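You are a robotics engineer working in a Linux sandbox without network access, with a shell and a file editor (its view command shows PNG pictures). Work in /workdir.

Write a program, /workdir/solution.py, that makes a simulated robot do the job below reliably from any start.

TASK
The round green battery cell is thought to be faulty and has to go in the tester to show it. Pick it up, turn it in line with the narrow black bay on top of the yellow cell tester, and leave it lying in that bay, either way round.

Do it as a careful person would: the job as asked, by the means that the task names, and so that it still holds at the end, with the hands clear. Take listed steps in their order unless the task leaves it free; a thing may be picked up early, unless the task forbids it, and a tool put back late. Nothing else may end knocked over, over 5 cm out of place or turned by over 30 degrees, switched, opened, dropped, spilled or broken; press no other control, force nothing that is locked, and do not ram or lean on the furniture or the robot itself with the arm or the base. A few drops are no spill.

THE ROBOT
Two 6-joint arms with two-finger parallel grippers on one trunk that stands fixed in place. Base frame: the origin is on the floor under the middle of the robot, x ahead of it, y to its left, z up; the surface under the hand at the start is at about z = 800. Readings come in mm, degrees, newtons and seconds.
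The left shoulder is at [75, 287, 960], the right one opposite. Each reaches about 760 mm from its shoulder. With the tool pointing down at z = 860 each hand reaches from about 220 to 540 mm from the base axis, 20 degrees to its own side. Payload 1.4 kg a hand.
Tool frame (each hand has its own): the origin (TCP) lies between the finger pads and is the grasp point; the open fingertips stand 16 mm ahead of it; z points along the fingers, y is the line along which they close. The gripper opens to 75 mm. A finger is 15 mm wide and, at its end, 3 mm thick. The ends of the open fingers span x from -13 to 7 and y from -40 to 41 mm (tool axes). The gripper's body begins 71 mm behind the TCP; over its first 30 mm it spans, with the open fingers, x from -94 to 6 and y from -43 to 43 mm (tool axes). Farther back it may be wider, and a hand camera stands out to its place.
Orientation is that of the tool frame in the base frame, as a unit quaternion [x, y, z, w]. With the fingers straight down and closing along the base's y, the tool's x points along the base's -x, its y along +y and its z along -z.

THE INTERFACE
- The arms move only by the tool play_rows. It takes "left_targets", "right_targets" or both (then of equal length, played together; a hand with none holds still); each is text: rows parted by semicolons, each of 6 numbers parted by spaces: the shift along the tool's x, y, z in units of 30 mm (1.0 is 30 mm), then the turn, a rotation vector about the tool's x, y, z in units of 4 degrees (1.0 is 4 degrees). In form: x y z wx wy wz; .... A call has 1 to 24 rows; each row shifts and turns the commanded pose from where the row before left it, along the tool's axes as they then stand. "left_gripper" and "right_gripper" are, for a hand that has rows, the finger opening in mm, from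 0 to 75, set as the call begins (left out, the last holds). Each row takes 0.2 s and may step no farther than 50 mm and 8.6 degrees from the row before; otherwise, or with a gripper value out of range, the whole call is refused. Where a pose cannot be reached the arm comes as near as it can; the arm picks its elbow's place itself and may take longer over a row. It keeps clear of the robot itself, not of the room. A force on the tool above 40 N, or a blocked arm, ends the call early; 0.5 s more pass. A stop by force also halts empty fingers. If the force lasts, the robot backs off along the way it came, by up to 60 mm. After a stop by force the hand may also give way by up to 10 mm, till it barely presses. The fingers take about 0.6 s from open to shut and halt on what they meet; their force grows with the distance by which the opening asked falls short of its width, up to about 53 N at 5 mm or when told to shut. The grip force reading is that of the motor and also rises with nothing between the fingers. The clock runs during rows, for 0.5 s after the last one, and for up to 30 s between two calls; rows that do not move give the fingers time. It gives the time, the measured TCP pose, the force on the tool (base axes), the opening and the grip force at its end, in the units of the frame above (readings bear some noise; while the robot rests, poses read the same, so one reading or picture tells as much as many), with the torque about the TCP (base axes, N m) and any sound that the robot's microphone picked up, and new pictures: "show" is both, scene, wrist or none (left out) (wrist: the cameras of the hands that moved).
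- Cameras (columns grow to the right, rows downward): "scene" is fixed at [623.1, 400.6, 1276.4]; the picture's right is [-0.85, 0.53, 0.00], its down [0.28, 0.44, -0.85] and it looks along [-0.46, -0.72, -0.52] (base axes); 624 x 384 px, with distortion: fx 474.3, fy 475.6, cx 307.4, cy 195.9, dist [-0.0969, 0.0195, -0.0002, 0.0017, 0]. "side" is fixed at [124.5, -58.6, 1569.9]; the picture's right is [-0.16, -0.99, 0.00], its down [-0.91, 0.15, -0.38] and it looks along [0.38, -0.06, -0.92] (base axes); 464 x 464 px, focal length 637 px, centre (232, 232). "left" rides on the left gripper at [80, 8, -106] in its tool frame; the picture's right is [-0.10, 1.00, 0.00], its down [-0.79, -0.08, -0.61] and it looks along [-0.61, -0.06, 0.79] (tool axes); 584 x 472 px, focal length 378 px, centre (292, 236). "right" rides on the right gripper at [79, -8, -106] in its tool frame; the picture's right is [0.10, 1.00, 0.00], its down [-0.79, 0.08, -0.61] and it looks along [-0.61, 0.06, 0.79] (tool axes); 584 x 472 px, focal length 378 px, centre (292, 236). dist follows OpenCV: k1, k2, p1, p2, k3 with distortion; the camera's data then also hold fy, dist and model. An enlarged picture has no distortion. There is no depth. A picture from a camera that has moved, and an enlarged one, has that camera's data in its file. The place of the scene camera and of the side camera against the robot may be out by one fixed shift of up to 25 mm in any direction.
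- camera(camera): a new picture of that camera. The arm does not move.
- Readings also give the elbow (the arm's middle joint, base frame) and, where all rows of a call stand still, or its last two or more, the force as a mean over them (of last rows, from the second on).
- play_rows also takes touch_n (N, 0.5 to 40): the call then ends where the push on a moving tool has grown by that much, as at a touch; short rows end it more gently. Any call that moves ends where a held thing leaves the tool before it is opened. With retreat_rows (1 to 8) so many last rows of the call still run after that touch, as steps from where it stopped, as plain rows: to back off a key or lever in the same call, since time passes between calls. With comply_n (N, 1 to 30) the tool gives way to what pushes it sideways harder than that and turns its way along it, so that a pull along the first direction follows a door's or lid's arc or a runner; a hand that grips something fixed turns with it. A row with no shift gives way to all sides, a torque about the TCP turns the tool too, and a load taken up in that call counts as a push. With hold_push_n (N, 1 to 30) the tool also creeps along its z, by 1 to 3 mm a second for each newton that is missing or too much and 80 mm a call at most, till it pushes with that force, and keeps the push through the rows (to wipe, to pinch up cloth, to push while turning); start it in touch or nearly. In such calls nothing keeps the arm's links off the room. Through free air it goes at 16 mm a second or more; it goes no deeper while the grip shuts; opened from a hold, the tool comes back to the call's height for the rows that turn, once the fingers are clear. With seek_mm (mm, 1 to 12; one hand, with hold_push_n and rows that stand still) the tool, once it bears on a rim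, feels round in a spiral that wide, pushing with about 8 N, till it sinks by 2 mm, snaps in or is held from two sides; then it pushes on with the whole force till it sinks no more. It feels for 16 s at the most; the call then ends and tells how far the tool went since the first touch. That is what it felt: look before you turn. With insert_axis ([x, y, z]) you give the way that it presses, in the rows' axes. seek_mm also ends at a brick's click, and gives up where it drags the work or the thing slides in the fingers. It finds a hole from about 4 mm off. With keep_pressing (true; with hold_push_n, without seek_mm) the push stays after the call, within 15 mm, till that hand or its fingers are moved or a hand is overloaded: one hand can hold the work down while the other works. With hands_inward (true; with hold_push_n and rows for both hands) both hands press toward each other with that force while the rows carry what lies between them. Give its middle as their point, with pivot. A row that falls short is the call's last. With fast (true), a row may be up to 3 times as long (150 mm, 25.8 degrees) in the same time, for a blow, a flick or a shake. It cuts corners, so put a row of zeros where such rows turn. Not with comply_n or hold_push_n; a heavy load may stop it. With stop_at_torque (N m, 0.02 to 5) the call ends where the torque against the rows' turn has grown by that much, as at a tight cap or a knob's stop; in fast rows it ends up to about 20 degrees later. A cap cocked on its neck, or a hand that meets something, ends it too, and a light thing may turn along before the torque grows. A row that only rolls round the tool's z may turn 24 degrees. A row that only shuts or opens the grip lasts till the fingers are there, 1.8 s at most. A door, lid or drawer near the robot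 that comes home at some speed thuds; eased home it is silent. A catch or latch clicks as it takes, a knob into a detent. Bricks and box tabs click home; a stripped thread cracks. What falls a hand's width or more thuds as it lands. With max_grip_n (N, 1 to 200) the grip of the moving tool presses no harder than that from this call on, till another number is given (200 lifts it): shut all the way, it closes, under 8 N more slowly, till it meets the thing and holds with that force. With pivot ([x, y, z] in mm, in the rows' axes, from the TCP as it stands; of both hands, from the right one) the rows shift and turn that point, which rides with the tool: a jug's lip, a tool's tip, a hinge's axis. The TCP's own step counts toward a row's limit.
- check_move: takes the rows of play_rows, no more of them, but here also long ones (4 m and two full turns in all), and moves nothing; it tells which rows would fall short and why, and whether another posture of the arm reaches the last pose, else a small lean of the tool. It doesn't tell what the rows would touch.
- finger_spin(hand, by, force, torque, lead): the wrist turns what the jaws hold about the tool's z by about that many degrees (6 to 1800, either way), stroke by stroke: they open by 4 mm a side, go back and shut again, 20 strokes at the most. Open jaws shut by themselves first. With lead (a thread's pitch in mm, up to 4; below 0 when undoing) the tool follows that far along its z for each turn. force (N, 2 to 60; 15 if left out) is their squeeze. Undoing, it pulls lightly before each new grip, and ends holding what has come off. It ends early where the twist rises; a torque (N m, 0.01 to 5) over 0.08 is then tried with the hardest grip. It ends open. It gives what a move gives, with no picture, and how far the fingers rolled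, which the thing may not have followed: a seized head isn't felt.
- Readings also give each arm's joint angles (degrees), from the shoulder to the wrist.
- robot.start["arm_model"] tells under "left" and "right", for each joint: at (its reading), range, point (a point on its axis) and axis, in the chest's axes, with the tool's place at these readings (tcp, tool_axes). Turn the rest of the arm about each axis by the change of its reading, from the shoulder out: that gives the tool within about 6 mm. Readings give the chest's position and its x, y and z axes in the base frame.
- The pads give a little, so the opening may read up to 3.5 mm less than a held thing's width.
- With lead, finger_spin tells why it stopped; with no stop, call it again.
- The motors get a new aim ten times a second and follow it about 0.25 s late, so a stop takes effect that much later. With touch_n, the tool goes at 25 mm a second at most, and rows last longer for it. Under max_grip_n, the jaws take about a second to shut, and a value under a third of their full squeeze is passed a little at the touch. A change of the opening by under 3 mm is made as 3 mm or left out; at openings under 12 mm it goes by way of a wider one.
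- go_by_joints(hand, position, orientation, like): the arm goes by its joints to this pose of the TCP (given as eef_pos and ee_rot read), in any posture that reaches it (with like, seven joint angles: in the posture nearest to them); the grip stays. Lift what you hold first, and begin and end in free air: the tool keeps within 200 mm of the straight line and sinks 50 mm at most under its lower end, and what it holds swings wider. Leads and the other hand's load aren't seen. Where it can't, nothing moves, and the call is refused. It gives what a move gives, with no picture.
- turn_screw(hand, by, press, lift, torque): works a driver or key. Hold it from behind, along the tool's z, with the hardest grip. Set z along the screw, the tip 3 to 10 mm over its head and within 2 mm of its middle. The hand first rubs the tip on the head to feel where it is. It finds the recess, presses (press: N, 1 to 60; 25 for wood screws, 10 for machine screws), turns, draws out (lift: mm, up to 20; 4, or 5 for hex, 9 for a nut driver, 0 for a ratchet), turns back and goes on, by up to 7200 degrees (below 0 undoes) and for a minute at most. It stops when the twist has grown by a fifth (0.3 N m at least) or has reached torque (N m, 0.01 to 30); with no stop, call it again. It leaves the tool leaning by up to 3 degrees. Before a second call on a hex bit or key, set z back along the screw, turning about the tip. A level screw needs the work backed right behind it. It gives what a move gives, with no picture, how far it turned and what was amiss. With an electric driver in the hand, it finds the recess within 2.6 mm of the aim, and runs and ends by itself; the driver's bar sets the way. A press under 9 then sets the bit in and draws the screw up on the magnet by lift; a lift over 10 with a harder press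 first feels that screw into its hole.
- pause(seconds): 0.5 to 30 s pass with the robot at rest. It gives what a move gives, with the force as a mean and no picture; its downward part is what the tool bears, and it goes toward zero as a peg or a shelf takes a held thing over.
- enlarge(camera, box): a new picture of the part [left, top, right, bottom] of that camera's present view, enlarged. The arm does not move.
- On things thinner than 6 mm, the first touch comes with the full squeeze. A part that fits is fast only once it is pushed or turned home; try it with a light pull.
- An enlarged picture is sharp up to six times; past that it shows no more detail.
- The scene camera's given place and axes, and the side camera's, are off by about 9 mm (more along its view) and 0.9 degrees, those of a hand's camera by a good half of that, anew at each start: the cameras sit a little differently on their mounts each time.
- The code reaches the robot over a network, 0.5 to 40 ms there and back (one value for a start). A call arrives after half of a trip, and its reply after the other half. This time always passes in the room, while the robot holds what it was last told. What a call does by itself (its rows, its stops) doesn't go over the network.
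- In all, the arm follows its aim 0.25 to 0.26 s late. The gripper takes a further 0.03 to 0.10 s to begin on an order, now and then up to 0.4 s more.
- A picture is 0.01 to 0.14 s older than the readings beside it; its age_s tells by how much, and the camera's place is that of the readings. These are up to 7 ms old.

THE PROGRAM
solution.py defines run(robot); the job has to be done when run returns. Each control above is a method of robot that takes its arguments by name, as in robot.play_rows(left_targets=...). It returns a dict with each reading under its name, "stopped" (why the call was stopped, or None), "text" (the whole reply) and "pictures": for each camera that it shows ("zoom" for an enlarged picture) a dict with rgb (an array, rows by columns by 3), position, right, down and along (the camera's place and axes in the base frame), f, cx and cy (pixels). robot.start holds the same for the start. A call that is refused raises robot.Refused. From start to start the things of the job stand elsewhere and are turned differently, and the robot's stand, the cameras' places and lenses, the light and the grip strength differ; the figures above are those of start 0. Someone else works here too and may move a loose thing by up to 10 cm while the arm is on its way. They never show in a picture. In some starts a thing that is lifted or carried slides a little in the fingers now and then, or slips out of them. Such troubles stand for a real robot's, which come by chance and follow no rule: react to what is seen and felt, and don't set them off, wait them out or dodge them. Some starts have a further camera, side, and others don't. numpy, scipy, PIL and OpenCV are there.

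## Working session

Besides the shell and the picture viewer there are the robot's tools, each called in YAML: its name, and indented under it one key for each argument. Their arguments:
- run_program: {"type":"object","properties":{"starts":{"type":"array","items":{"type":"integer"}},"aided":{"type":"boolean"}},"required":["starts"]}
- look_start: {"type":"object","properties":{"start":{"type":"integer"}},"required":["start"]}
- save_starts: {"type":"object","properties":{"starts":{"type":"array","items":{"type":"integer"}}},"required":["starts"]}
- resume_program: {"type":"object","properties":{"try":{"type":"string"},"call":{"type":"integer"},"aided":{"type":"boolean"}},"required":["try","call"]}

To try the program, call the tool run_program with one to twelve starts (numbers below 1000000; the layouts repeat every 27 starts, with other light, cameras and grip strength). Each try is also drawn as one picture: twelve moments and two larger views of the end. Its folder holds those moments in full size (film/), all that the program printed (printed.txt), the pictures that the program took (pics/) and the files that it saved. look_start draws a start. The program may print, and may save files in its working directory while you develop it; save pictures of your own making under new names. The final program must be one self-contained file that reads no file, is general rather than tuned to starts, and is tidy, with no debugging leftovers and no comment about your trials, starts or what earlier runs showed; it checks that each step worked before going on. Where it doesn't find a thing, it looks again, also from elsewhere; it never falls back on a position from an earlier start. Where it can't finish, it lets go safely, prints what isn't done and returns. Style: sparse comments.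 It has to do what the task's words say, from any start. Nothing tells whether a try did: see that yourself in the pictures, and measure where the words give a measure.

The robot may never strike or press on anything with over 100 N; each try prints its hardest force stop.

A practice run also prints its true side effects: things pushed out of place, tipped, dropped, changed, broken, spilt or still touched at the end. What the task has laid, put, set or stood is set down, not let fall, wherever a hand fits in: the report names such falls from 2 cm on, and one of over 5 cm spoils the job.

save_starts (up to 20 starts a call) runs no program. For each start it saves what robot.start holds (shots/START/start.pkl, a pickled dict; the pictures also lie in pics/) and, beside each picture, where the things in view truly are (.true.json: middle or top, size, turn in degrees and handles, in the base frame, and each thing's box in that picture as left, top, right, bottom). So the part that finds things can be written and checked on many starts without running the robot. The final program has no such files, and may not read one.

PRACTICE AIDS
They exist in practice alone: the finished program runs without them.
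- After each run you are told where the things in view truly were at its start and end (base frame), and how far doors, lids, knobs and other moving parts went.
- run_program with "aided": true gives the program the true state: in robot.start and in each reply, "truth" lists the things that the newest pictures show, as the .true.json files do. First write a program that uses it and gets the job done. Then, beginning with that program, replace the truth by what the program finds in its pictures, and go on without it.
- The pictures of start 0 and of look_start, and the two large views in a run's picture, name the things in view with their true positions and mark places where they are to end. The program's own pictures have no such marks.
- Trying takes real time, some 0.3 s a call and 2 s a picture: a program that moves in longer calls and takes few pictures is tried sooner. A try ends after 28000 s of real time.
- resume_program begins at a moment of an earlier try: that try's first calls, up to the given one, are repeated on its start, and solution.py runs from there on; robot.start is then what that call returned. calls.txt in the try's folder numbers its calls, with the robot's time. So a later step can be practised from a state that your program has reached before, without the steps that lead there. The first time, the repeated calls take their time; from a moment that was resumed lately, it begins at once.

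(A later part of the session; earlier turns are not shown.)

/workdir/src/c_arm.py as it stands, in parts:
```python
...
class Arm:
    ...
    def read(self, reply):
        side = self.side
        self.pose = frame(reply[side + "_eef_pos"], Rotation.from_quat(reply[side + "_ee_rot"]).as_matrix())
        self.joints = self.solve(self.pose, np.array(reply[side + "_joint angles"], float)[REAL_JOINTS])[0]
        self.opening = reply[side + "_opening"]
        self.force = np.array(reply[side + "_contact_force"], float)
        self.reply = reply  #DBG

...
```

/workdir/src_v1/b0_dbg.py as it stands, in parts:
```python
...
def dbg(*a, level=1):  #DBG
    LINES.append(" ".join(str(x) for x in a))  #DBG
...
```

run_program:
  starts: [117,118,119,120,121,122,123,124,125]

```text
start 117: the program ran to its end; ended at 115 s after 131 calls; force stops 0; side effects: none; picture: runs/020_start117/film.png
truly, at the start (base frame, mm): rechargeable cell middle [373.0, -77.0, 807.0], turned 164.0 degrees; tester bay top [444.0, 84.0, 822.0], turned 0.0 degrees; rechargeable cell middle [324.0, -150.0, 807.0], turned -90.0 degrees; tester spring contact middle [419.0, 84.0, 829.0], slid to -0.0 (shut 0.0, open 4.0); cell tester middle [444.0, 60.0, 817.0], turned 0.0 degrees; load test button middle [471.0, 40.0, 825.0], slid to -0.0 (shut 0.0, open 3.0); parts scale tare button middle [539.0, 205.0, 819.0], slid to -0.0 (shut 0.0, open 2.0); direction pad middle [577.0, -148.0, 806.0], turned -90.0 degrees; compartment divider middle [589.0, -193.0, 821.0], turned -90.0 degrees; direction pad middle [594.0, -174.0, 806.0], turned -65.0 degrees; flex film bag middle [609.0, -218.0, 841.0], its own corners [[584.0, -181.0, 842.0], [588.0, -258.0, 837.0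], [627.0, -248.0, 842.0], [636.0, -184.0, 841.0]], 100% lying open; flex film bag middle [616.0, -227.0, 840.0], its own corners [[581.0, -176.0, 841.0], [584.0, -273.0, 835.0], [648.0, -276.0, 841.0], [652.0, -183.0, 837.0]], 100% lying open; organiser lid middle [637.0, -253.0, 849.0], turned to -0.0 degrees (shut 0.0, open 185.0); parts scale middle [625.0, 260.0, 809.0], turned -90.0 degrees; battery cover middle [634.0, -201.0, 805.0], turned -91.0 degrees; parts organiser middle [637.0, -247.0, 821.0], turned -90.0 degrees
truly, at the end (base frame, mm): rechargeable cell middle [445.0, 84.0, 829.0], turned 180.0 degrees; tester bay top [444.0, 84.0, 822.0], turned 0.0 degrees; tester spring contact middle [417.0, 84.0, 829.0], slid to 1.4 (shut 0.0, open 4.0); cell tester middle [444.0, 60.0, 817.0], turned 0.0 degrees; load test button middle [471.0, 40.0, 825.0], slid to -0.0 (shut 0.0, open 3.0); parts scale tare button middle [539.0, 205.0, 819.0], slid to -0.0 (shut 0.0, open 2.0); rechargeable cell middle [324.0, -150.0, 807.0], turned -90.0 degrees; parts scale middle [625.0, 260.0, 809.0], turned -90.0 degrees; direction pad middle [577.0, -148.0, 806.0], turned -90.0 degrees; direction pad middle [594.0, -174.0, 806.0], turned -65.0 degrees; compartment divider middle [589.0, -309.0, 821.0], turned -90.0 degrees; large two-key contact pad middle [583.0, -338.0, 806.0], turned -90.0 degrees; wide four-key contact pad middle [595.0, -340.0, 803.0], turned -90.0 degrees; battery cover middle [634.0, -201.0, 805.0], turned -91.0 degrees; flex film bag middle [616.0, -227.0, 840.0], its own corners [[581.0, -176.0, 841.0], [584.0, -273.0, 835.0], [648.0, -276.0, 841.0], [652.0, -183.0, 837.0]], 100% lying open; battery pack middle [652.0, -190.0, 805.0],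 turned -89.0 degrees
truly, parts that move: tester spring contact slides from 0 (shut) to 4 (open) mm: -0 at the start, -0 to 1.4 on the way, 1.4 at the end; load test button slides from 0 (shut) to 3 (open) mm: -0 at the start, -0 to -0 on the way, -0 at the end; parts scale tare button slides from 0 (shut) to 2 (open) mm: -0 at the start, -0 to -0 on the way, -0 at the end; organiser lid turns from 0 (shut) to 185 (open) degrees: -0 at the start, -0 to -0 on the way, -0 at the end
The green cell lies in the tester's bay.

start 118: the program ran to its end; ended at 166 s after 164 calls; force stops 0; side effects: none; picture: runs/020_start118/film.png
truly, at the start (base frame, mm): rechargeable cell middle [607.0, 9.0, 807.0], turned 64.0 degrees; tester bay top [638.0, 134.0, 822.0], turned 0.0 degrees; rechargeable cell middle [518.0, -100.0, 807.0], turned -90.0 degrees; parts scale tare button middle [539.0, 255.0, 819.0], slid to -0.0 (shut 0.0, open 2.0); direction pad middle [577.0, -98.0, 806.0], turned -90.0 degrees; compartment divider middle [589.0, -143.0, 821.0], turned -90.0 degrees; flex film bag middle [609.0, -168.0, 841.0], its own corners [[584.0, -131.0, 842.0], [588.0, -208.0, 837.0], [627.0, -198.0, 842.0], [636.0, -134.0, 841.0]], 100% lying open; direction pad middle [594.0, -124.0, 806.0], turned -65.0 degrees; flex film bag middle [616.0, -177.0, 840.0], its own corners [[581.0, -126.0, 841.0], [584.0, -223.0, 835.0], [648.0, -226.0, 841.0], [652.0, -133.0, 837.0]], 100% lying open; tester spring contact middle [613.0, 134.0, 829.0], slid to -0.0 (shut 0.0, open 4.0); compartment divider middle [589.0, -259.0, 821.0], turned -90.0 degrees; organiser lid middle [637.0, -203.0, 849.0], turned to -0.0 degrees (shut 0.0, open 185.0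); round four-way contact pad middle [598.0, -243.0, 803.0], turned -90.0 degrees; battery cover middle [634.0, -151.0, 805.0], turned -91.0 degrees; large two-key contact pad middle [583.0, -288.0, 806.0], turned -90.0 degrees; pointed trigger middle [630.0, -233.0, 825.0], turned -89.0 degrees
truly, at the end (base frame, mm): rechargeable cell middle [637.0, 134.0, 829.0], turned 1.0 degrees; tester bay top [636.0, 135.0, 822.0], turned 1.0 degrees; tester spring contact middle [610.0, 134.0, 829.0], slid to 1.4 (shut 0.0, open 4.0); cell tester middle [637.0, 111.0, 817.0], turned 1.0 degrees; load test button middle [664.0, 91.0, 825.0], slid to -0.0 (shut 0.0, open 3.0); parts scale tare button middle [539.0, 255.0, 819.0], slid to -0.0 (shut 0.0, open 2.0); parts scale middle [625.0, 310.0, 809.0], turned -90.0 degrees; direction pad middle [577.0, -98.0, 806.0], turned -90.0 degrees; charge button middle [828.0, 190.0, 827.0], slid to -0.0 (shut 0.0, open 3.0); rechargeable cell middle [518.0, -100.0, 807.0], turned -90.0 degrees; rechargeable cell middle [764.0, -40.0, 807.0], turned -63.0 degrees; direction pad middle [594.0, -124.0, 806.0], turned -65.0 degrees; compartment divider middle [589.0, -143.0, 821.0], turned -90.0 degrees; cell charger middle [850.0, 220.0, 818.0], turned -90.0 degrees; battery pack middle [652.0, -140.0, 805.0], turned -89.0 degrees; mini screwdriver middle [687.0, -147.0, 805.0], turned -90.0 degrees
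truly, parts that move: parts scale tare button slides from 0 (shut) to 2 (open) mm: -0 at the start, -0 to -0 on the way, -0 at the end; tester spring contact slides from 0 (shut) to 4 (open) mm: -0 at the start, -0 to 1.4 on the way, 1.4 at the end; organiser lid turns from 0 (shut) to 185 (open) degrees: -0 at the start, -0 to -0 on the way, -0 at the end; organiser latch turns from 0 (shut) to 80 (open) degrees: -0 at the start, -0 to -0 on the way, -0 at the end; load test button slides from 0 (shut) to 3 (open) mm: -0 at the start, -0 to -0 on the way, -0 at the end; charge button slides from 0 (shut) to 3 (open) mm: -0 at the start, -0 to -0 on the way, -0 at the end; charger spring contact slides from 0 (shut) to 4 (open) mm: -0 at the start, -0 to -0 on the way, -0 at the end
The green cell lies in the tester's bay.

start 119: the program ran to its end; ended at 73 s after 75 calls; force stops 0; side effects: none; picture: runs/020_start119/film.png
truly, at the start (base frame, mm): rechargeable cell middle [261.0, -73.0, 807.0], turned 145.0 degrees; tester bay top [353.0, 84.0, 822.0], turned 0.0 degrees; tester spring contact middle [328.0, 84.0, 829.0], slid to -0.0 (shut 0.0, open 4.0); cell tester middle [353.0, 60.0, 817.0], turned 0.0 degrees; load test button middle [380.0, 40.0, 825.0], slid to -0.0 (shut 0.0, open 3.0); rechargeable cell middle [233.0, -150.0, 807.0], turned -90.0 degrees; parts scale tare button middle [489.0, 205.0, 819.0], slid to -0.0 (shut 0.0, open 2.0); direction pad middle [527.0, -148.0, 806.0], turned -90.0 degrees; compartment divider middle [539.0, -193.0, 821.0], turned -90.0 degrees; parts scale middle [575.0, 260.0, 809.0], turned -90.0 degrees; direction pad middle [544.0, -174.0, 806.0], turned -65.0 degrees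; flex film bag middle [559.0, -218.0, 841.0], its own corners [[534.0, -181.0, 842.0], [538.0, -258.0, 837.0], [577.0, -248.0, 842.0], [586.0, -184.0, 841.0]], 100% lying open; flex film bag middle [566.0, -227.0, 840.0], its own corners [[531.0, -176.0, 841.0], [534.0, -273.0, 835.0], [598.0, -276.0, 841.0], [602.0, -183.0, 837.0]], 100% lying open; battery cover middle [584.0, -201.0, 805.0], turned -91.0 degrees; organiser lid middle [587.0, -253.0, 849.0], turned to -0.0 degrees (shut 0.0, open 185.0); battery pack middle [602.0, -190.0, 805.0], turned -89.0 degrees
truly, at the end (base frame, mm): rechargeable cell middle [354.0, 84.0, 829.0], turned -180.0 degrees; tester bay top [353.0, 84.0, 822.0], turned 0.0 degrees; tester spring contact middle [326.0, 84.0, 829.0], slid to 1.4 (shut 0.0, open 4.0); load test button middle [380.0, 40.0, 825.0], slid to -0.0 (shut 0.0, open 3.0); cell tester middle [353.0, 60.0, 817.0], turned 0.0 degrees; parts scale tare button middle [489.0, 205.0, 819.0], slid to -0.0 (shut 0.0, open 2.0); rechargeable cell middle [233.0, -150.0, 807.0], turned -90.0 degrees; parts scale middle [575.0, 260.0, 809.0], turned -90.0 degrees; compartment divider middle [539.0, -309.0, 821.0], turned -90.0 degrees; large two-key contact pad middle [533.0, -338.0, 806.0], turned -90.0 degrees; direction pad middle [527.0, -148.0, 806.0], turned -90.0 degrees; wide four-key contact pad middle [545.0, -340.0, 803.0], turned -90.0 degrees; round four-way contact pad middle [548.0, -293.0, 803.0], turned -90.0 degrees; diamond four-key contact pad middle [551.0, -347.0, 805.0], turned -90.0 degrees; glossy ribbed trigger middle [580.0, -293.0, 834.0], turned -90.0 degrees; round button middle [580.0, -295.0, 825.0], turned -90.0 degrees
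truly, parts that move: tester spring contact slides from 0 (shut) to 4 (open) mm: -0 at the start, -0 to 1.5 on the way, 1.4 at the end; load test button slides from 0 (shut) to 3 (open) mm: -0 at the start, -0 to -0 on the way, -0 at the end; parts scale tare button slides from 0 (shut) to 2 (open) mm: -0 at the start, -0 to -0 on the way, -0 at the end; organiser lid turns from 0 (shut) to 185 (open) degrees: -0 at the start, -0 to -0 on the way, -0 at the end
The green cell lies in the tester's bay.

start 120: the program ran to its end; ended at 66 s after 65 calls; force stops 0; side effects: none; picture: runs/020_start120/film.png
truly, at the start (base frame, mm): rechargeable cell middle [281.0, 74.0, 807.0], turned 108.0 degrees; tester bay top [381.0, 84.0, 822.0], turned 0.0 degrees; rechargeable cell middle [261.0, -150.0, 807.0], turned -90.0 degrees; tester spring contact middle [356.0, 84.0, 829.0], slid to -0.0 (shut 0.0, open 4.0); load test button middle [408.0, 40.0, 825.0], slid to -0.0 (shut 0.0, open 3.0); cell tester middle [381.0, 60.0, 817.0], turned 0.0 degrees; parts scale tare button middle [489.0, 205.0, 819.0], slid to -0.0 (shut 0.0, open 2.0); parts scale middle [575.0, 260.0, 809.0], turned -90.0 degrees; direction pad middle [527.0, -148.0, 806.0], turned -90.0 degrees; compartment divider middle [539.0, -193.0, 821.0], turned -90.0 degrees; direction pad middle [544.0, -174.0, 806.0], turned -65.0 degrees; flex film bag middle [559.0, -218.0, 841.0], its own corners [[534.0, -181.0, 842.0], [538.0, -258.0, 837.0], [577.0, -248.0, 842.0], [586.0, -184.0, 841.0]], 100% lying open; parts dish middle [560.0, 460.0, 821.0], turned -90.0 degrees; flex film bag middle [566.0, -227.0, 840.0], its own corners [[531.0, -176.0, 841.0], [534.0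, -273.0, 835.0], [598.0, -276.0, 841.0], [602.0, -183.0, 837.0]], 100% lying open; battery cover middle [584.0, -201.0, 805.0], turned -91.0 degrees; organiser lid middle [587.0, -253.0, 849.0], turned to -0.0 degrees (shut 0.0, open 185.0)
truly, at the end (base frame, mm): rechargeable cell middle [382.0, 83.0, 829.0], turned -180.0 degrees; tester bay top [380.0, 84.0, 822.0], turned 0.0 degrees; tester spring contact middle [354.0, 84.0, 829.0], slid to 1.4 (shut 0.0, open 4.0); load test button middle [408.0, 40.0, 825.0], slid to -0.0 (shut 0.0, open 3.0); cell tester middle [381.0, 60.0, 817.0], turned 0.0 degrees; parts scale tare button middle [489.0, 205.0, 819.0], slid to -0.0 (shut 0.0, open 2.0); rechargeable cell middle [261.0, -150.0, 807.0], turned -90.0 degrees; parts scale middle [575.0, 260.0, 809.0], turned -90.0 degrees; direction pad middle [527.0, -148.0, 806.0], turned -90.0 degrees; compartment divider middle [539.0, -309.0, 821.0], turned -90.0 degrees; large two-key contact pad middle [533.0, -338.0, 806.0], turned -90.0 degrees; wide four-key contact pad middle [545.0, -340.0, 803.0], turned -90.0 degrees; direction pad middle [544.0, -174.0, 806.0], turned -65.0 degrees; diamond four-key contact pad middle [551.0, -347.0, 805.0], turned -90.0 degrees; round four-way contact pad middle [548.0, -293.0, 803.0], turned -90.0 degrees; compartment divider middle [539.0, -193.0, 821.0], turned -90.0 degrees
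truly, parts that move: tester spring contact slides from 0 (shut) to 4 (open) mm: -0 at the start, -0 to 1.4 on the way, 1.4 at the end; load test button slides from 0 (shut) to 3 (open) mm: -0 at the start, -0 to -0 on the way, -0 at the end; parts scale tare button slides from 0 (shut) to 2 (open) mm: -0 at the start, -0 to -0 on the way, -0 at the end; organiser lid turns from 0 (shut) to 185 (open) degrees: -0 at the start, -0 to -0 on the way, -0 at the end
The green cell lies in the tester's bay.

start 121: the program ran to its end; ended at 96 s after 97 calls; force stops 0; side effects: none; picture: runs/020_start121/film.png
truly, at the start (base frame, mm): rechargeable cell middle [316.0, -76.0, 807.0], turned 72.0 degrees; tester bay top [460.0, 16.0, 822.0], turned 0.0 degrees; rechargeable cell middle [340.0, -218.0, 807.0], turned -90.0 degrees; tester spring contact middle [435.0, 16.0, 829.0], slid to -0.0 (shut 0.0, open 4.0); cell tester middle [460.0, -8.0, 817.0], turned 0.0 degrees; load test button middle [487.0, -28.0, 825.0], slid to -0.0 (shut 0.0, open 3.0); compartment divider middle [539.0, -143.0, 821.0], turned -90.0 degrees; flex film bag middle [559.0, -168.0, 841.0], its own corners [[534.0, -131.0, 842.0], [538.0, -208.0, 837.0], [577.0, -198.0, 842.0], [586.0, -134.0, 841.0]], 100% lying open; compartment divider middle [539.0, -259.0, 821.0], turned -90.0 degrees; flex film bag middle [566.0, -177.0, 840.0], its own corners [[531.0, -126.0, 841.0], [534.0, -223.0, 835.0], [598.0, -226.0, 841.0], [602.0, -133.0, 837.0]], 100% lying open; direction pad middle [527.0, -98.0, 806.0], turned -90.0 degrees; direction pad middle [544.0, -124.0, 806.0], turned -65.0 degrees; organiser lid middle [587.0, -203.0, 849.0], turned to -0.0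 degrees (shut 0.0, open 185.0); large two-key contact pad middle [533.0, -288.0, 806.0], turned -90.0 degrees; round four-way contact pad middle [548.0, -243.0, 803.0], turned -90.0 degrees; glossy ribbed trigger middle [580.0, -243.0, 834.0], turned -90.0 degrees
truly, at the end (base frame, mm): rechargeable cell middle [459.0, 15.0, 829.0], turned -179.0 degrees; tester bay top [458.0, 16.0, 822.0], turned 1.0 degrees; tester spring contact middle [432.0, 16.0, 829.0], slid to 1.4 (shut 0.0, open 4.0); cell tester middle [459.0, -8.0, 817.0], turned 1.0 degrees; load test button middle [487.0, -27.0, 825.0], slid to -0.0 (shut 0.0, open 3.0); direction pad middle [527.0, -98.0, 806.0], turned -90.0 degrees; direction pad middle [544.0, -124.0, 806.0], turned -65.0 degrees; rechargeable cell middle [340.0, -218.0, 807.0], turned -90.0 degrees; compartment divider middle [539.0, -143.0, 821.0], turned -90.0 degrees; flex film bag middle [559.0, -168.0, 841.0], its own corners [[534.0, -131.0, 842.0], [538.0, -208.0, 837.0], [577.0, -198.0, 842.0], [586.0, -134.0, 841.0]], 100% lying open; flex film bag middle [566.0, -177.0, 840.0], its own corners [[531.0, -126.0, 841.0], [534.0, -223.0, 835.0], [598.0, -226.0, 841.0], [602.0, -133.0, 837.0]], 100% lying open; battery cover middle [584.0, -151.0, 805.0], turned -91.0 degrees; battery pack middle [602.0, -140.0, 805.0], turned -89.0 degrees; light guide middle [612.0, -162.0, 808.0], turned -90.0 degrees; pry tool middle [613.0, -155.0, 803.0], turned -90.0 degrees; organiser lid middle [587.0, -203.0, 849.0], turned to -0.0 degrees (shut 0.0, open 185.0)
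truly, parts that move: tester spring contact slides from 0 (shut) to 4 (open) mm: -0 at the start, -0 to 1.4 on the way, 1.4 at the end; load test button slides from 0 (shut) to 3 (open) mm: -0 at the start, -0 to -0 on the way, -0 at the end; organiser lid turns from 0 (shut) to 185 (open) degrees: -0 at the start, -0 to -0 on the way, -0 at the end; controller direction pad slides from 0 (shut) to 2 (open) mm: -0 at the start, -0 to -0 on the way, -0 at the end; controller power button slides from 0 (shut) to 2 (open) mm: -0 at the start, -0 to -0 on the way, -0 at the end
The green cell lies in the tester's bay.

start 122: the program ran to its end; ended at 70 s after 68 calls; force stops 0; side effects: none; picture: runs/020_start122/film.png
truly, at the start (base frame, mm): rechargeable cell middle [365.0, -59.0, 807.0], turned 52.0 degrees; tester bay top [360.0, 84.0, 822.0], turned 0.0 degrees; tester spring contact middle [335.0, 84.0, 829.0], slid to -0.0 (shut 0.0, open 4.0); cell tester middle [360.0, 60.0, 817.0], turned 0.0 degrees; load test button middle [387.0, 40.0, 825.0], slid to -0.0 (shut 0.0, open 3.0); rechargeable cell middle [240.0, -150.0, 807.0], turned -90.0 degrees; parts scale tare button middle [489.0, 205.0, 819.0], slid to -0.0 (shut 0.0, open 2.0); parts scale middle [575.0, 260.0, 809.0], turned -90.0 degrees; direction pad middle [527.0, -148.0, 806.0], turned -90.0 degrees; compartment divider middle [539.0, -193.0, 821.0], turned -90.0 degrees; direction pad middle [544.0, -174.0, 806.0], turned -65.0 degrees; flex film bag middle [559.0, -218.0, 841.0], its own corners [[534.0, -181.0, 842.0], [538.0, -258.0, 837.0], [577.0, -248.0, 842.0], [586.0, -184.0, 841.0]], 100% lying open; flex film bag middle [566.0, -227.0,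 840.0], its own corners [[531.0, -176.0, 841.0], [534.0, -273.0, 835.0], [598.0, -276.0, 841.0], [602.0, -183.0, 837.0]], 100% lying open; organiser lid middle [587.0, -253.0, 849.0], turned to -0.0 degrees (shut 0.0, open 185.0); battery cover middle [584.0, -201.0, 805.0], turned -91.0 degrees; parts organiser middle [587.0, -247.0, 821.0], turned -90.0 degrees
truly, at the end (base frame, mm): rechargeable cell middle [360.0, 85.0, 829.0], turned 0.0 degrees; tester bay top [359.0, 84.0, 822.0], turned 0.0 degrees; tester spring contact middle [333.0, 84.0, 829.0], slid to 1.4 (shut 0.0, open 4.0); load test button middle [387.0, 40.0, 825.0], slid to -0.0 (shut 0.0, open 3.0); cell tester middle [360.0, 60.0, 817.0], turned 0.0 degrees; parts scale tare button middle [489.0, 205.0, 819.0], slid to -0.0 (shut 0.0, open 2.0); rechargeable cell middle [240.0, -150.0, 807.0], turned -90.0 degrees; parts scale middle [575.0, 260.0, 809.0], turned -90.0 degrees; compartment divider middle [539.0, -309.0, 821.0], turned -90.0 degrees; direction pad middle [527.0, -148.0, 806.0], turned -90.0 degrees; large two-key contact pad middle [533.0, -338.0, 806.0], turned -90.0 degrees; wide four-key contact pad middle [545.0, -340.0, 803.0], turned -90.0 degrees; round four-way contact pad middle [548.0, -293.0, 803.0], turned -90.0 degrees; diamond four-key contact pad middle [551.0, -347.0, 805.0], turned -90.0 degrees; compartment divider middle [539.0, -193.0, 821.0], turned -90.0 degrees; flex film bag middle [559.0, -218.0, 841.0], its own corners [[534.0, -181.0, 842.0], [538.0, -258.0, 837.0], [577.0, -248.0, 842.0], [586.0, -184.0, 841.0]], 100% lying open
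truly, parts that move: tester spring contact slides from 0 (shut) to 4 (open) mm: -0 at the start, -0 to 1.4 on the way, 1.4 at the end; load test button slides from 0 (shut) to 3 (open) mm: -0 at the start, -0 to -0 on the way, -0 at the end; parts scale tare button slides from 0 (shut) to 2 (open) mm: -0 at the start, -0 to -0 on the way, -0 at the end; organiser lid turns from 0 (shut) to 185 (open) degrees: -0 at the start, -0 to -0 on the way, -0 at the end
The green cell lies in the tester's bay.

start 123: the program ran to its end; ended at 87 s after 88 calls; force stops 0; side effects: none; picture: runs/020_start123/film.png
truly, at the start (base frame, mm): rechargeable cell middle [422.0, -86.0, 807.0], turned 147.0 degrees; tester bay top [509.0, -76.0, 822.0], turned 0.0 degrees; rechargeable cell middle [390.0, -310.0, 807.0], turned -90.0 degrees; tester spring contact middle [485.0, -76.0, 829.0], slid to -0.0 (shut 0.0, open 4.0); cell tester middle [510.0, -100.0, 817.0], turned 0.0 degrees; load test button middle [537.0, -120.0, 825.0], slid to -0.0 (shut 0.0, open 3.0); parts scale tare button middle [539.0, 155.0, 819.0], slid to -0.0 (shut 0.0, open 2.0); direction pad middle [577.0, -198.0, 806.0], turned -90.0 degrees; compartment divider middle [589.0, -243.0, 821.0], turned -90.0 degrees; direction pad middle [594.0, -224.0, 806.0], turned -65.0 degrees; flex film bag middle [609.0, -268.0, 841.0], its own corners [[584.0, -231.0, 842.0], [588.0, -308.0, 837.0], [627.0, -298.0, 842.0], [636.0, -234.0, 841.0]], 100% lying open; flex film bag middle [616.0, -277.0, 840.0], its own corners [[581.0, -226.0, 841.0], [584.0, -323.0, 835.0], [648.0, -326.0, 841.0], [651.0, -233.0, 837.0]], 100% lying open; compartment divider middle [589.0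, -359.0, 821.0], turned -90.0 degrees; organiser lid middle [637.0, -303.0, 849.0], turned to -0.0 degrees (shut 0.0, open 185.0); battery cover middle [634.0, -251.0, 805.0], turned -91.0 degrees; round four-way contact pad middle [597.0, -343.0, 803.0], turned -90.0 degrees
truly, at the end (base frame, mm): rechargeable cell middle [510.0, -76.0, 829.0], turned -180.0 degrees; tester bay top [509.0, -76.0, 822.0], turned 0.0 degrees; tester spring contact middle [483.0, -76.0, 829.0], slid to 1.4 (shut 0.0, open 4.0); cell tester middle [510.0, -100.0, 817.0], turned 0.0 degrees; load test button middle [537.0, -120.0, 825.0], slid to -0.0 (shut 0.0, open 3.0); direction pad middle [577.0, -198.0, 806.0], turned -90.0 degrees; direction pad middle [594.0, -224.0, 806.0], turned -65.0 degrees; compartment divider middle [589.0, -243.0, 821.0], turned -90.0 degrees; flex film bag middle [609.0, -268.0, 841.0], its own corners [[584.0, -231.0, 842.0], [588.0, -308.0, 837.0], [627.0, -298.0, 842.0], [636.0, -234.0, 841.0]], 100% lying open; flex film bag middle [616.0, -277.0, 840.0], its own corners [[581.0, -226.0, 841.0], [584.0, -323.0, 835.0], [648.0, -326.0, 841.0], [651.0, -233.0, 837.0]], 100% lying open; battery cover middle [634.0, -251.0, 805.0], turned -91.0 degrees; battery pack middle [652.0, -240.0, 805.0], turned -89.0 degrees; parts scale tare button middle [539.0, 155.0, 819.0], slid to -0.0 (shut 0.0, open 2.0); light guide middle [661.0, -262.0, 808.0], turned -90.0 degrees; rechargeable cell middle [390.0, -310.0, 807.0], turned -90.0 degrees; organiser lid middle [637.0, -303.0, 849.0], turned to -0.0 degrees (shut 0.0, open 185.0)
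truly, parts that move: tester spring contact slides from 0 (shut) to 4 (open) mm: -0 at the start, -0 to 1.4 on the way, 1.4 at the end; load test button slides from 0 (shut) to 3 (open) mm: -0 at the start, -0 to -0 on the way, -0 at the end; parts scale tare button slides from 0 (shut) to 2 (open) mm: -0 at the start, -0 to -0 on the way, -0 at the end; organiser lid turns from 0 (shut) to 185 (open) degrees: -0 at the start, -0 to -0 on the way, -0 at the end
The green cell lies in the tester's bay.

start 124: the program ran to its end; ended at 77 s after 79 calls; force stops 0; side effects: none; picture: runs/020_start124/film.png
truly, at the start (base frame, mm): rechargeable cell middle [300.0, -123.0, 807.0], turned -174.0 degrees; tester bay top [399.0, -16.0, 822.0], turned 0.0 degrees; rechargeable cell middle [280.0, -250.0, 807.0], turned -90.0 degrees; tester spring contact middle [375.0, -16.0, 829.0], slid to -0.0 (shut 0.0, open 4.0); cell tester middle [400.0, -40.0, 817.0], turned 0.0 degrees; load test button middle [427.0, -60.0, 825.0], slid to -0.0 (shut 0.0, open 3.0); direction pad middle [527.0, -248.0, 806.0], turned -90.0 degrees; compartment divider middle [539.0, -293.0, 821.0], turned -90.0 degrees; parts scale tare button middle [489.0, 105.0, 819.0], slid to -0.0 (shut 0.0, open 2.0); direction pad middle [544.0, -274.0, 806.0], turned -65.0 degrees; flex film bag middle [559.0, -318.0, 841.0], its own corners [[534.0, -281.0, 842.0], [538.0, -358.0, 837.0], [577.0, -348.0, 842.0], [586.0, -284.0, 841.0]], 100% lying open; flex film bag middle [566.0, -327.0, 840.0], its own corners [[531.0, -276.0, 841.0], [534.0, -373.0, 835.0], [598.0, -376.0, 841.0], [601.0, -283.0, 837.0]], 100% lying open; organiser lid middle [587.0, -353.0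, 849.0], turned to -0.0 degrees (shut 0.0, open 185.0); battery cover middle [584.0, -301.0, 805.0], turned -91.0 degrees; battery pack middle [602.0, -290.0, 805.0], turned -89.0 degrees; parts organiser middle [587.0, -347.0, 821.0], turned -90.0 degrees
truly, at the end (base frame, mm): rechargeable cell middle [401.0, -15.0, 829.0], turned 180.0 degrees; tester bay top [400.0, -16.0, 822.0], turned 0.0 degrees; tester spring contact middle [373.0, -16.0, 829.0], slid to 1.4 (shut 0.0, open 4.0); load test button middle [427.0, -60.0, 825.0], slid to -0.0 (shut 0.0, open 3.0); cell tester middle [400.0, -40.0, 817.0], turned 0.0 degrees; parts scale tare button middle [489.0, 105.0, 819.0], slid to -0.0 (shut 0.0, open 2.0); parts scale middle [575.0, 160.0, 809.0], turned -90.0 degrees; rechargeable cell middle [280.0, -250.0, 807.0], turned -90.0 degrees; direction pad middle [527.0, -248.0, 806.0], turned -90.0 degrees; parts dish middle [560.0, 360.0, 821.0], turned -90.0 degrees; battery cover middle [584.0, -301.0, 805.0], turned -91.0 degrees; rechargeable cell middle [714.0, -190.0, 807.0], turned -63.0 degrees; mini screwdriver middle [637.0, -297.0, 805.0], turned -90.0 degrees; pry tool middle [613.0, -305.0, 803.0], turned -90.0 degrees; charge button middle [778.0, 40.0, 827.0], slid to -0.0 (shut 0.0, open 3.0); parts organiser middle [587.0, -347.0, 821.0], turned -90.0 degrees
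truly, parts that move: tester spring contact slides from 0 (shut) to 4 (open) mm: -0 at the start, -0 to 1.4 on the way, 1.4 at the end; load test button slides from 0 (shut) to 3 (open) mm: -0 at the start, -0 to -0 on the way, -0 at the end; parts scale tare button slides from 0 (shut) to 2 (open) mm: -0 at the start, -0 to -0 on the way, -0 at the end; organiser lid turns from 0 (shut) to 185 (open) degrees: -0 at the start, -0 to -0 on the way, -0 at the end; charge button slides from 0 (shut) to 3 (open) mm: -0 at the start, -0 to -0 on the way, -0 at the end
The green cell lies in the tester's bay.

start 125: the program ran to its end; ended at 68 s after 61 calls; force stops 0; side effects: none; picture: runs/020_start125/film.png
truly, at the start (base frame, mm): rechargeable cell middle [284.0, -80.0, 807.0], turned 47.0 degrees; tester bay top [399.0, 84.0, 822.0], turned 0.0 degrees; tester spring contact middle [374.0, 84.0, 829.0], slid to -0.0 (shut 0.0, open 4.0); rechargeable cell middle [279.0, -150.0, 807.0], turned -90.0 degrees; cell tester middle [399.0, 60.0, 817.0], turned 0.0 degrees; load test button middle [426.0, 40.0, 825.0], slid to -0.0 (shut 0.0, open 3.0); parts scale tare button middle [489.0, 205.0, 819.0], slid to -0.0 (shut 0.0, open 2.0); direction pad middle [527.0, -148.0, 806.0], turned -90.0 degrees; compartment divider middle [539.0, -193.0, 821.0], turned -90.0 degrees; direction pad middle [544.0, -174.0, 806.0], turned -65.0 degrees; flex film bag middle [559.0, -218.0, 841.0], its own corners [[534.0, -181.0, 842.0], [538.0, -258.0, 837.0], [577.0, -248.0, 842.0], [586.0, -184.0, 841.0]], 100% lying open; flex film bag middle [566.0, -227.0, 840.0], its own corners [[531.0, -176.0, 841.0], [534.0, -273.0, 835.0], [598.0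, -276.0, 841.0], [602.0, -183.0, 837.0]], 100% lying open; organiser lid middle [587.0, -253.0, 849.0], turned to -0.0 degrees (shut 0.0, open 185.0); battery cover middle [584.0, -201.0, 805.0], turned -91.0 degrees; compartment divider middle [539.0, -309.0, 821.0], turned -90.0 degrees; parts scale middle [575.0, 260.0, 809.0], turned -90.0 degrees
truly, at the end (base frame, mm): rechargeable cell middle [399.0, 84.0, 829.0], turned 180.0 degrees; tester bay top [398.0, 84.0, 822.0], turned 0.0 degrees; tester spring contact middle [372.0, 84.0, 829.0], slid to 1.4 (shut 0.0, open 4.0); load test button middle [426.0, 40.0, 825.0], slid to -0.0 (shut 0.0, open 3.0); cell tester middle [399.0, 60.0, 817.0], turned 0.0 degrees; parts scale tare button middle [489.0, 205.0, 819.0], slid to -0.0 (shut 0.0, open 2.0); rechargeable cell middle [279.0, -150.0, 807.0], turned -90.0 degrees; parts scale middle [575.0, 260.0, 809.0], turned -90.0 degrees; direction pad middle [527.0, -148.0, 806.0], turned -90.0 degrees; compartment divider middle [539.0, -309.0, 821.0], turned -90.0 degrees; large two-key contact pad middle [533.0, -338.0, 806.0], turned -90.0 degrees; direction pad middle [544.0, -174.0, 806.0], turned -65.0 degrees; compartment divider middle [539.0, -193.0, 821.0], turned -90.0 degrees; wide four-key contact pad middle [545.0, -340.0, 803.0], turned -90.0 degrees; diamond four-key contact pad middle [551.0, -347.0, 805.0], turned -90.0 degrees; round four-way contact pad middle [548.0, -293.0, 803.0], turned -90.0 degrees
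truly, parts that move: tester spring contact slides from 0 (shut) to 4 (open) mm: -0 at the start, -0 to 1.4 on the way, 1.4 at the end; load test button slides from 0 (shut) to 3 (open) mm: -0 at the start, -0 to -0 on the way, -0 at the end; parts scale tare button slides from 0 (shut) to 2 (open) mm: -0 at the start, -0 to -0 on the way, -0 at the end; organiser lid turns from 0 (shut) to 185 (open) degrees: -0 at the start, -0 to -0 on the way, -0 at the end
The green cell lies in the tester's bay.
```

```bash
cd /workdir && cp -r src src_v2 && cat > dev/sum.py <<'EOF'
import sys,glob,re,numpy as np
num=lambda s:[float(x) for x in re.findall(r'-?\d+\.?\d*',s)]
for d in sorted(sum([glob.glob(f'/workdir/runs/{p}*') for p in sys.argv[1:]],[])):
    L=open(d+'/dbg.txt').read().split('\n'); G=lambda k:[l for l in L if l.startswith(k)]
    sv=num(G('survey')[0]); c0=num(G('cell ')[0]); T=np.array([num(l)[:7] for l in G('tester ')]); H=np.array([num(l)[:6] for l in G('held')]).reshape(-1,6)
    C=np.array([num(l)[:8] for l in G('cell ')]); O=[num(l) for l in G('OFFSET')]
    plans=[re.sub(r'plan (\w)\w* (\w)\w* \((.*?)\).*',r'\1\2(\3)',l).replace(' ','').replace('False','').replace('True','E') for l in G('plan')]
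    ref=[re.sub(r'refined \((.*?)\).*',r'\1',l).replace(' ','').replace('False','').replace('True','E') for l in G('refined')]
    print(d[-8:],*plans,'>',ref[-1],'dcell %.0f'%np.hypot(c0[0]-sv[6],c0[1]-sv[7]),'picks',len(G('miss')),'line',len(H),'slide',np.ptp(H[-6:,[0,2,4]],axis=0).round(1) if len(H) else '',
      'Tmin %.2f'%T[:,6].min(),'tilt %.1f'%np.hypot(T[-1,3],T[-1,4]),'Cmin %.2f'%C[:,6].min(),'plus',C[-1,7],'end',O[-1][:3],'tips',len(G('tips ['))  ,'presses',len(G('   pressed')),*[l[8:40] for l in G('TROUBLE')],*[l[:30] for l in G('STOP')])
EOF
python dev/sum.py 020
```

```text
start117 Tl(10,0,) > 10,0, dcell 13 picks 6 line 5 slide [0.4 0.6 0.5] Tmin 0.98 tilt 3.9 Cmin 0.78 plus -0.51 end [0.81, -0.3, 6.39] tips 2 presses 2
start118 Tl(35,0,E) Tl(35,0,) > 35,0, dcell 12 picks 7 line 3 slide [0. 0. 0.] Tmin 0.92 tilt 3.7 Cmin 0.61 plus 0.81 end [-0.27, -1.24, 6.84] tips 1 presses 3
start119 Tl(0,0,) > 0,0, dcell 5 picks 4 line 2 slide [0. 0. 0.] Tmin 0.89 tilt 1.3 Cmin 0.63 plus -0.5 end [0.84, -0.43, 6.09] tips 2 presses 2
start120 Tl(0,0,) > 0,0, dcell 3 picks 3 line 2 slide [0.2 0.2 0.1] Tmin 0.89 tilt 0.8 Cmin 0.66 plus -0.67 end [0.91, -0.87, 6.13] tips 2 presses 2
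start121 Tl(10,0,) > 10,0, dcell 1 picks 3 line 5 slide [0.4 0.3 0.6] Tmin 0.98 tilt 1.9 Cmin 0.68 plus -0.55 end [0.81, -1.23, 6.5] tips 1 presses 2
start122 Tl(0,0,) > 0,0, dcell 15 picks 3 line 3 slide [0.4 0.6 0.7] Tmin 0.92 tilt 4.1 Cmin 0.67 plus 0.91 end [-0.26, 0.98, 5.55] tips 1 presses 2
start123 Tr(10,0,) > 10,0, dcell 12 picks 3 line 3 slide [1.7 2.2 0.9] Tmin 0.93 tilt 1.6 Cmin 0.66 plus -0.8 end [1.13, -0.53, 6.35] tips 2 presses 2
start124 Tr(0,0,) > 0,0, dcell 1 picks 3 line 3 slide [0.5 0.3 0.7] Tmin 0.97 tilt 1.3 Cmin 0.74 plus -0.81 end [0.8, 0.59, 6.4] tips 1 presses 2
start125 Tl(0,0,) > 0,0, dcell 17 picks 3 line 2 slide [0.1 0.2 0.2] Tmin 0.96 tilt 1.7 Cmin 0.64 plus -0.43 end [0.6, -0.2, 6.56] tips 1 presses 2
```

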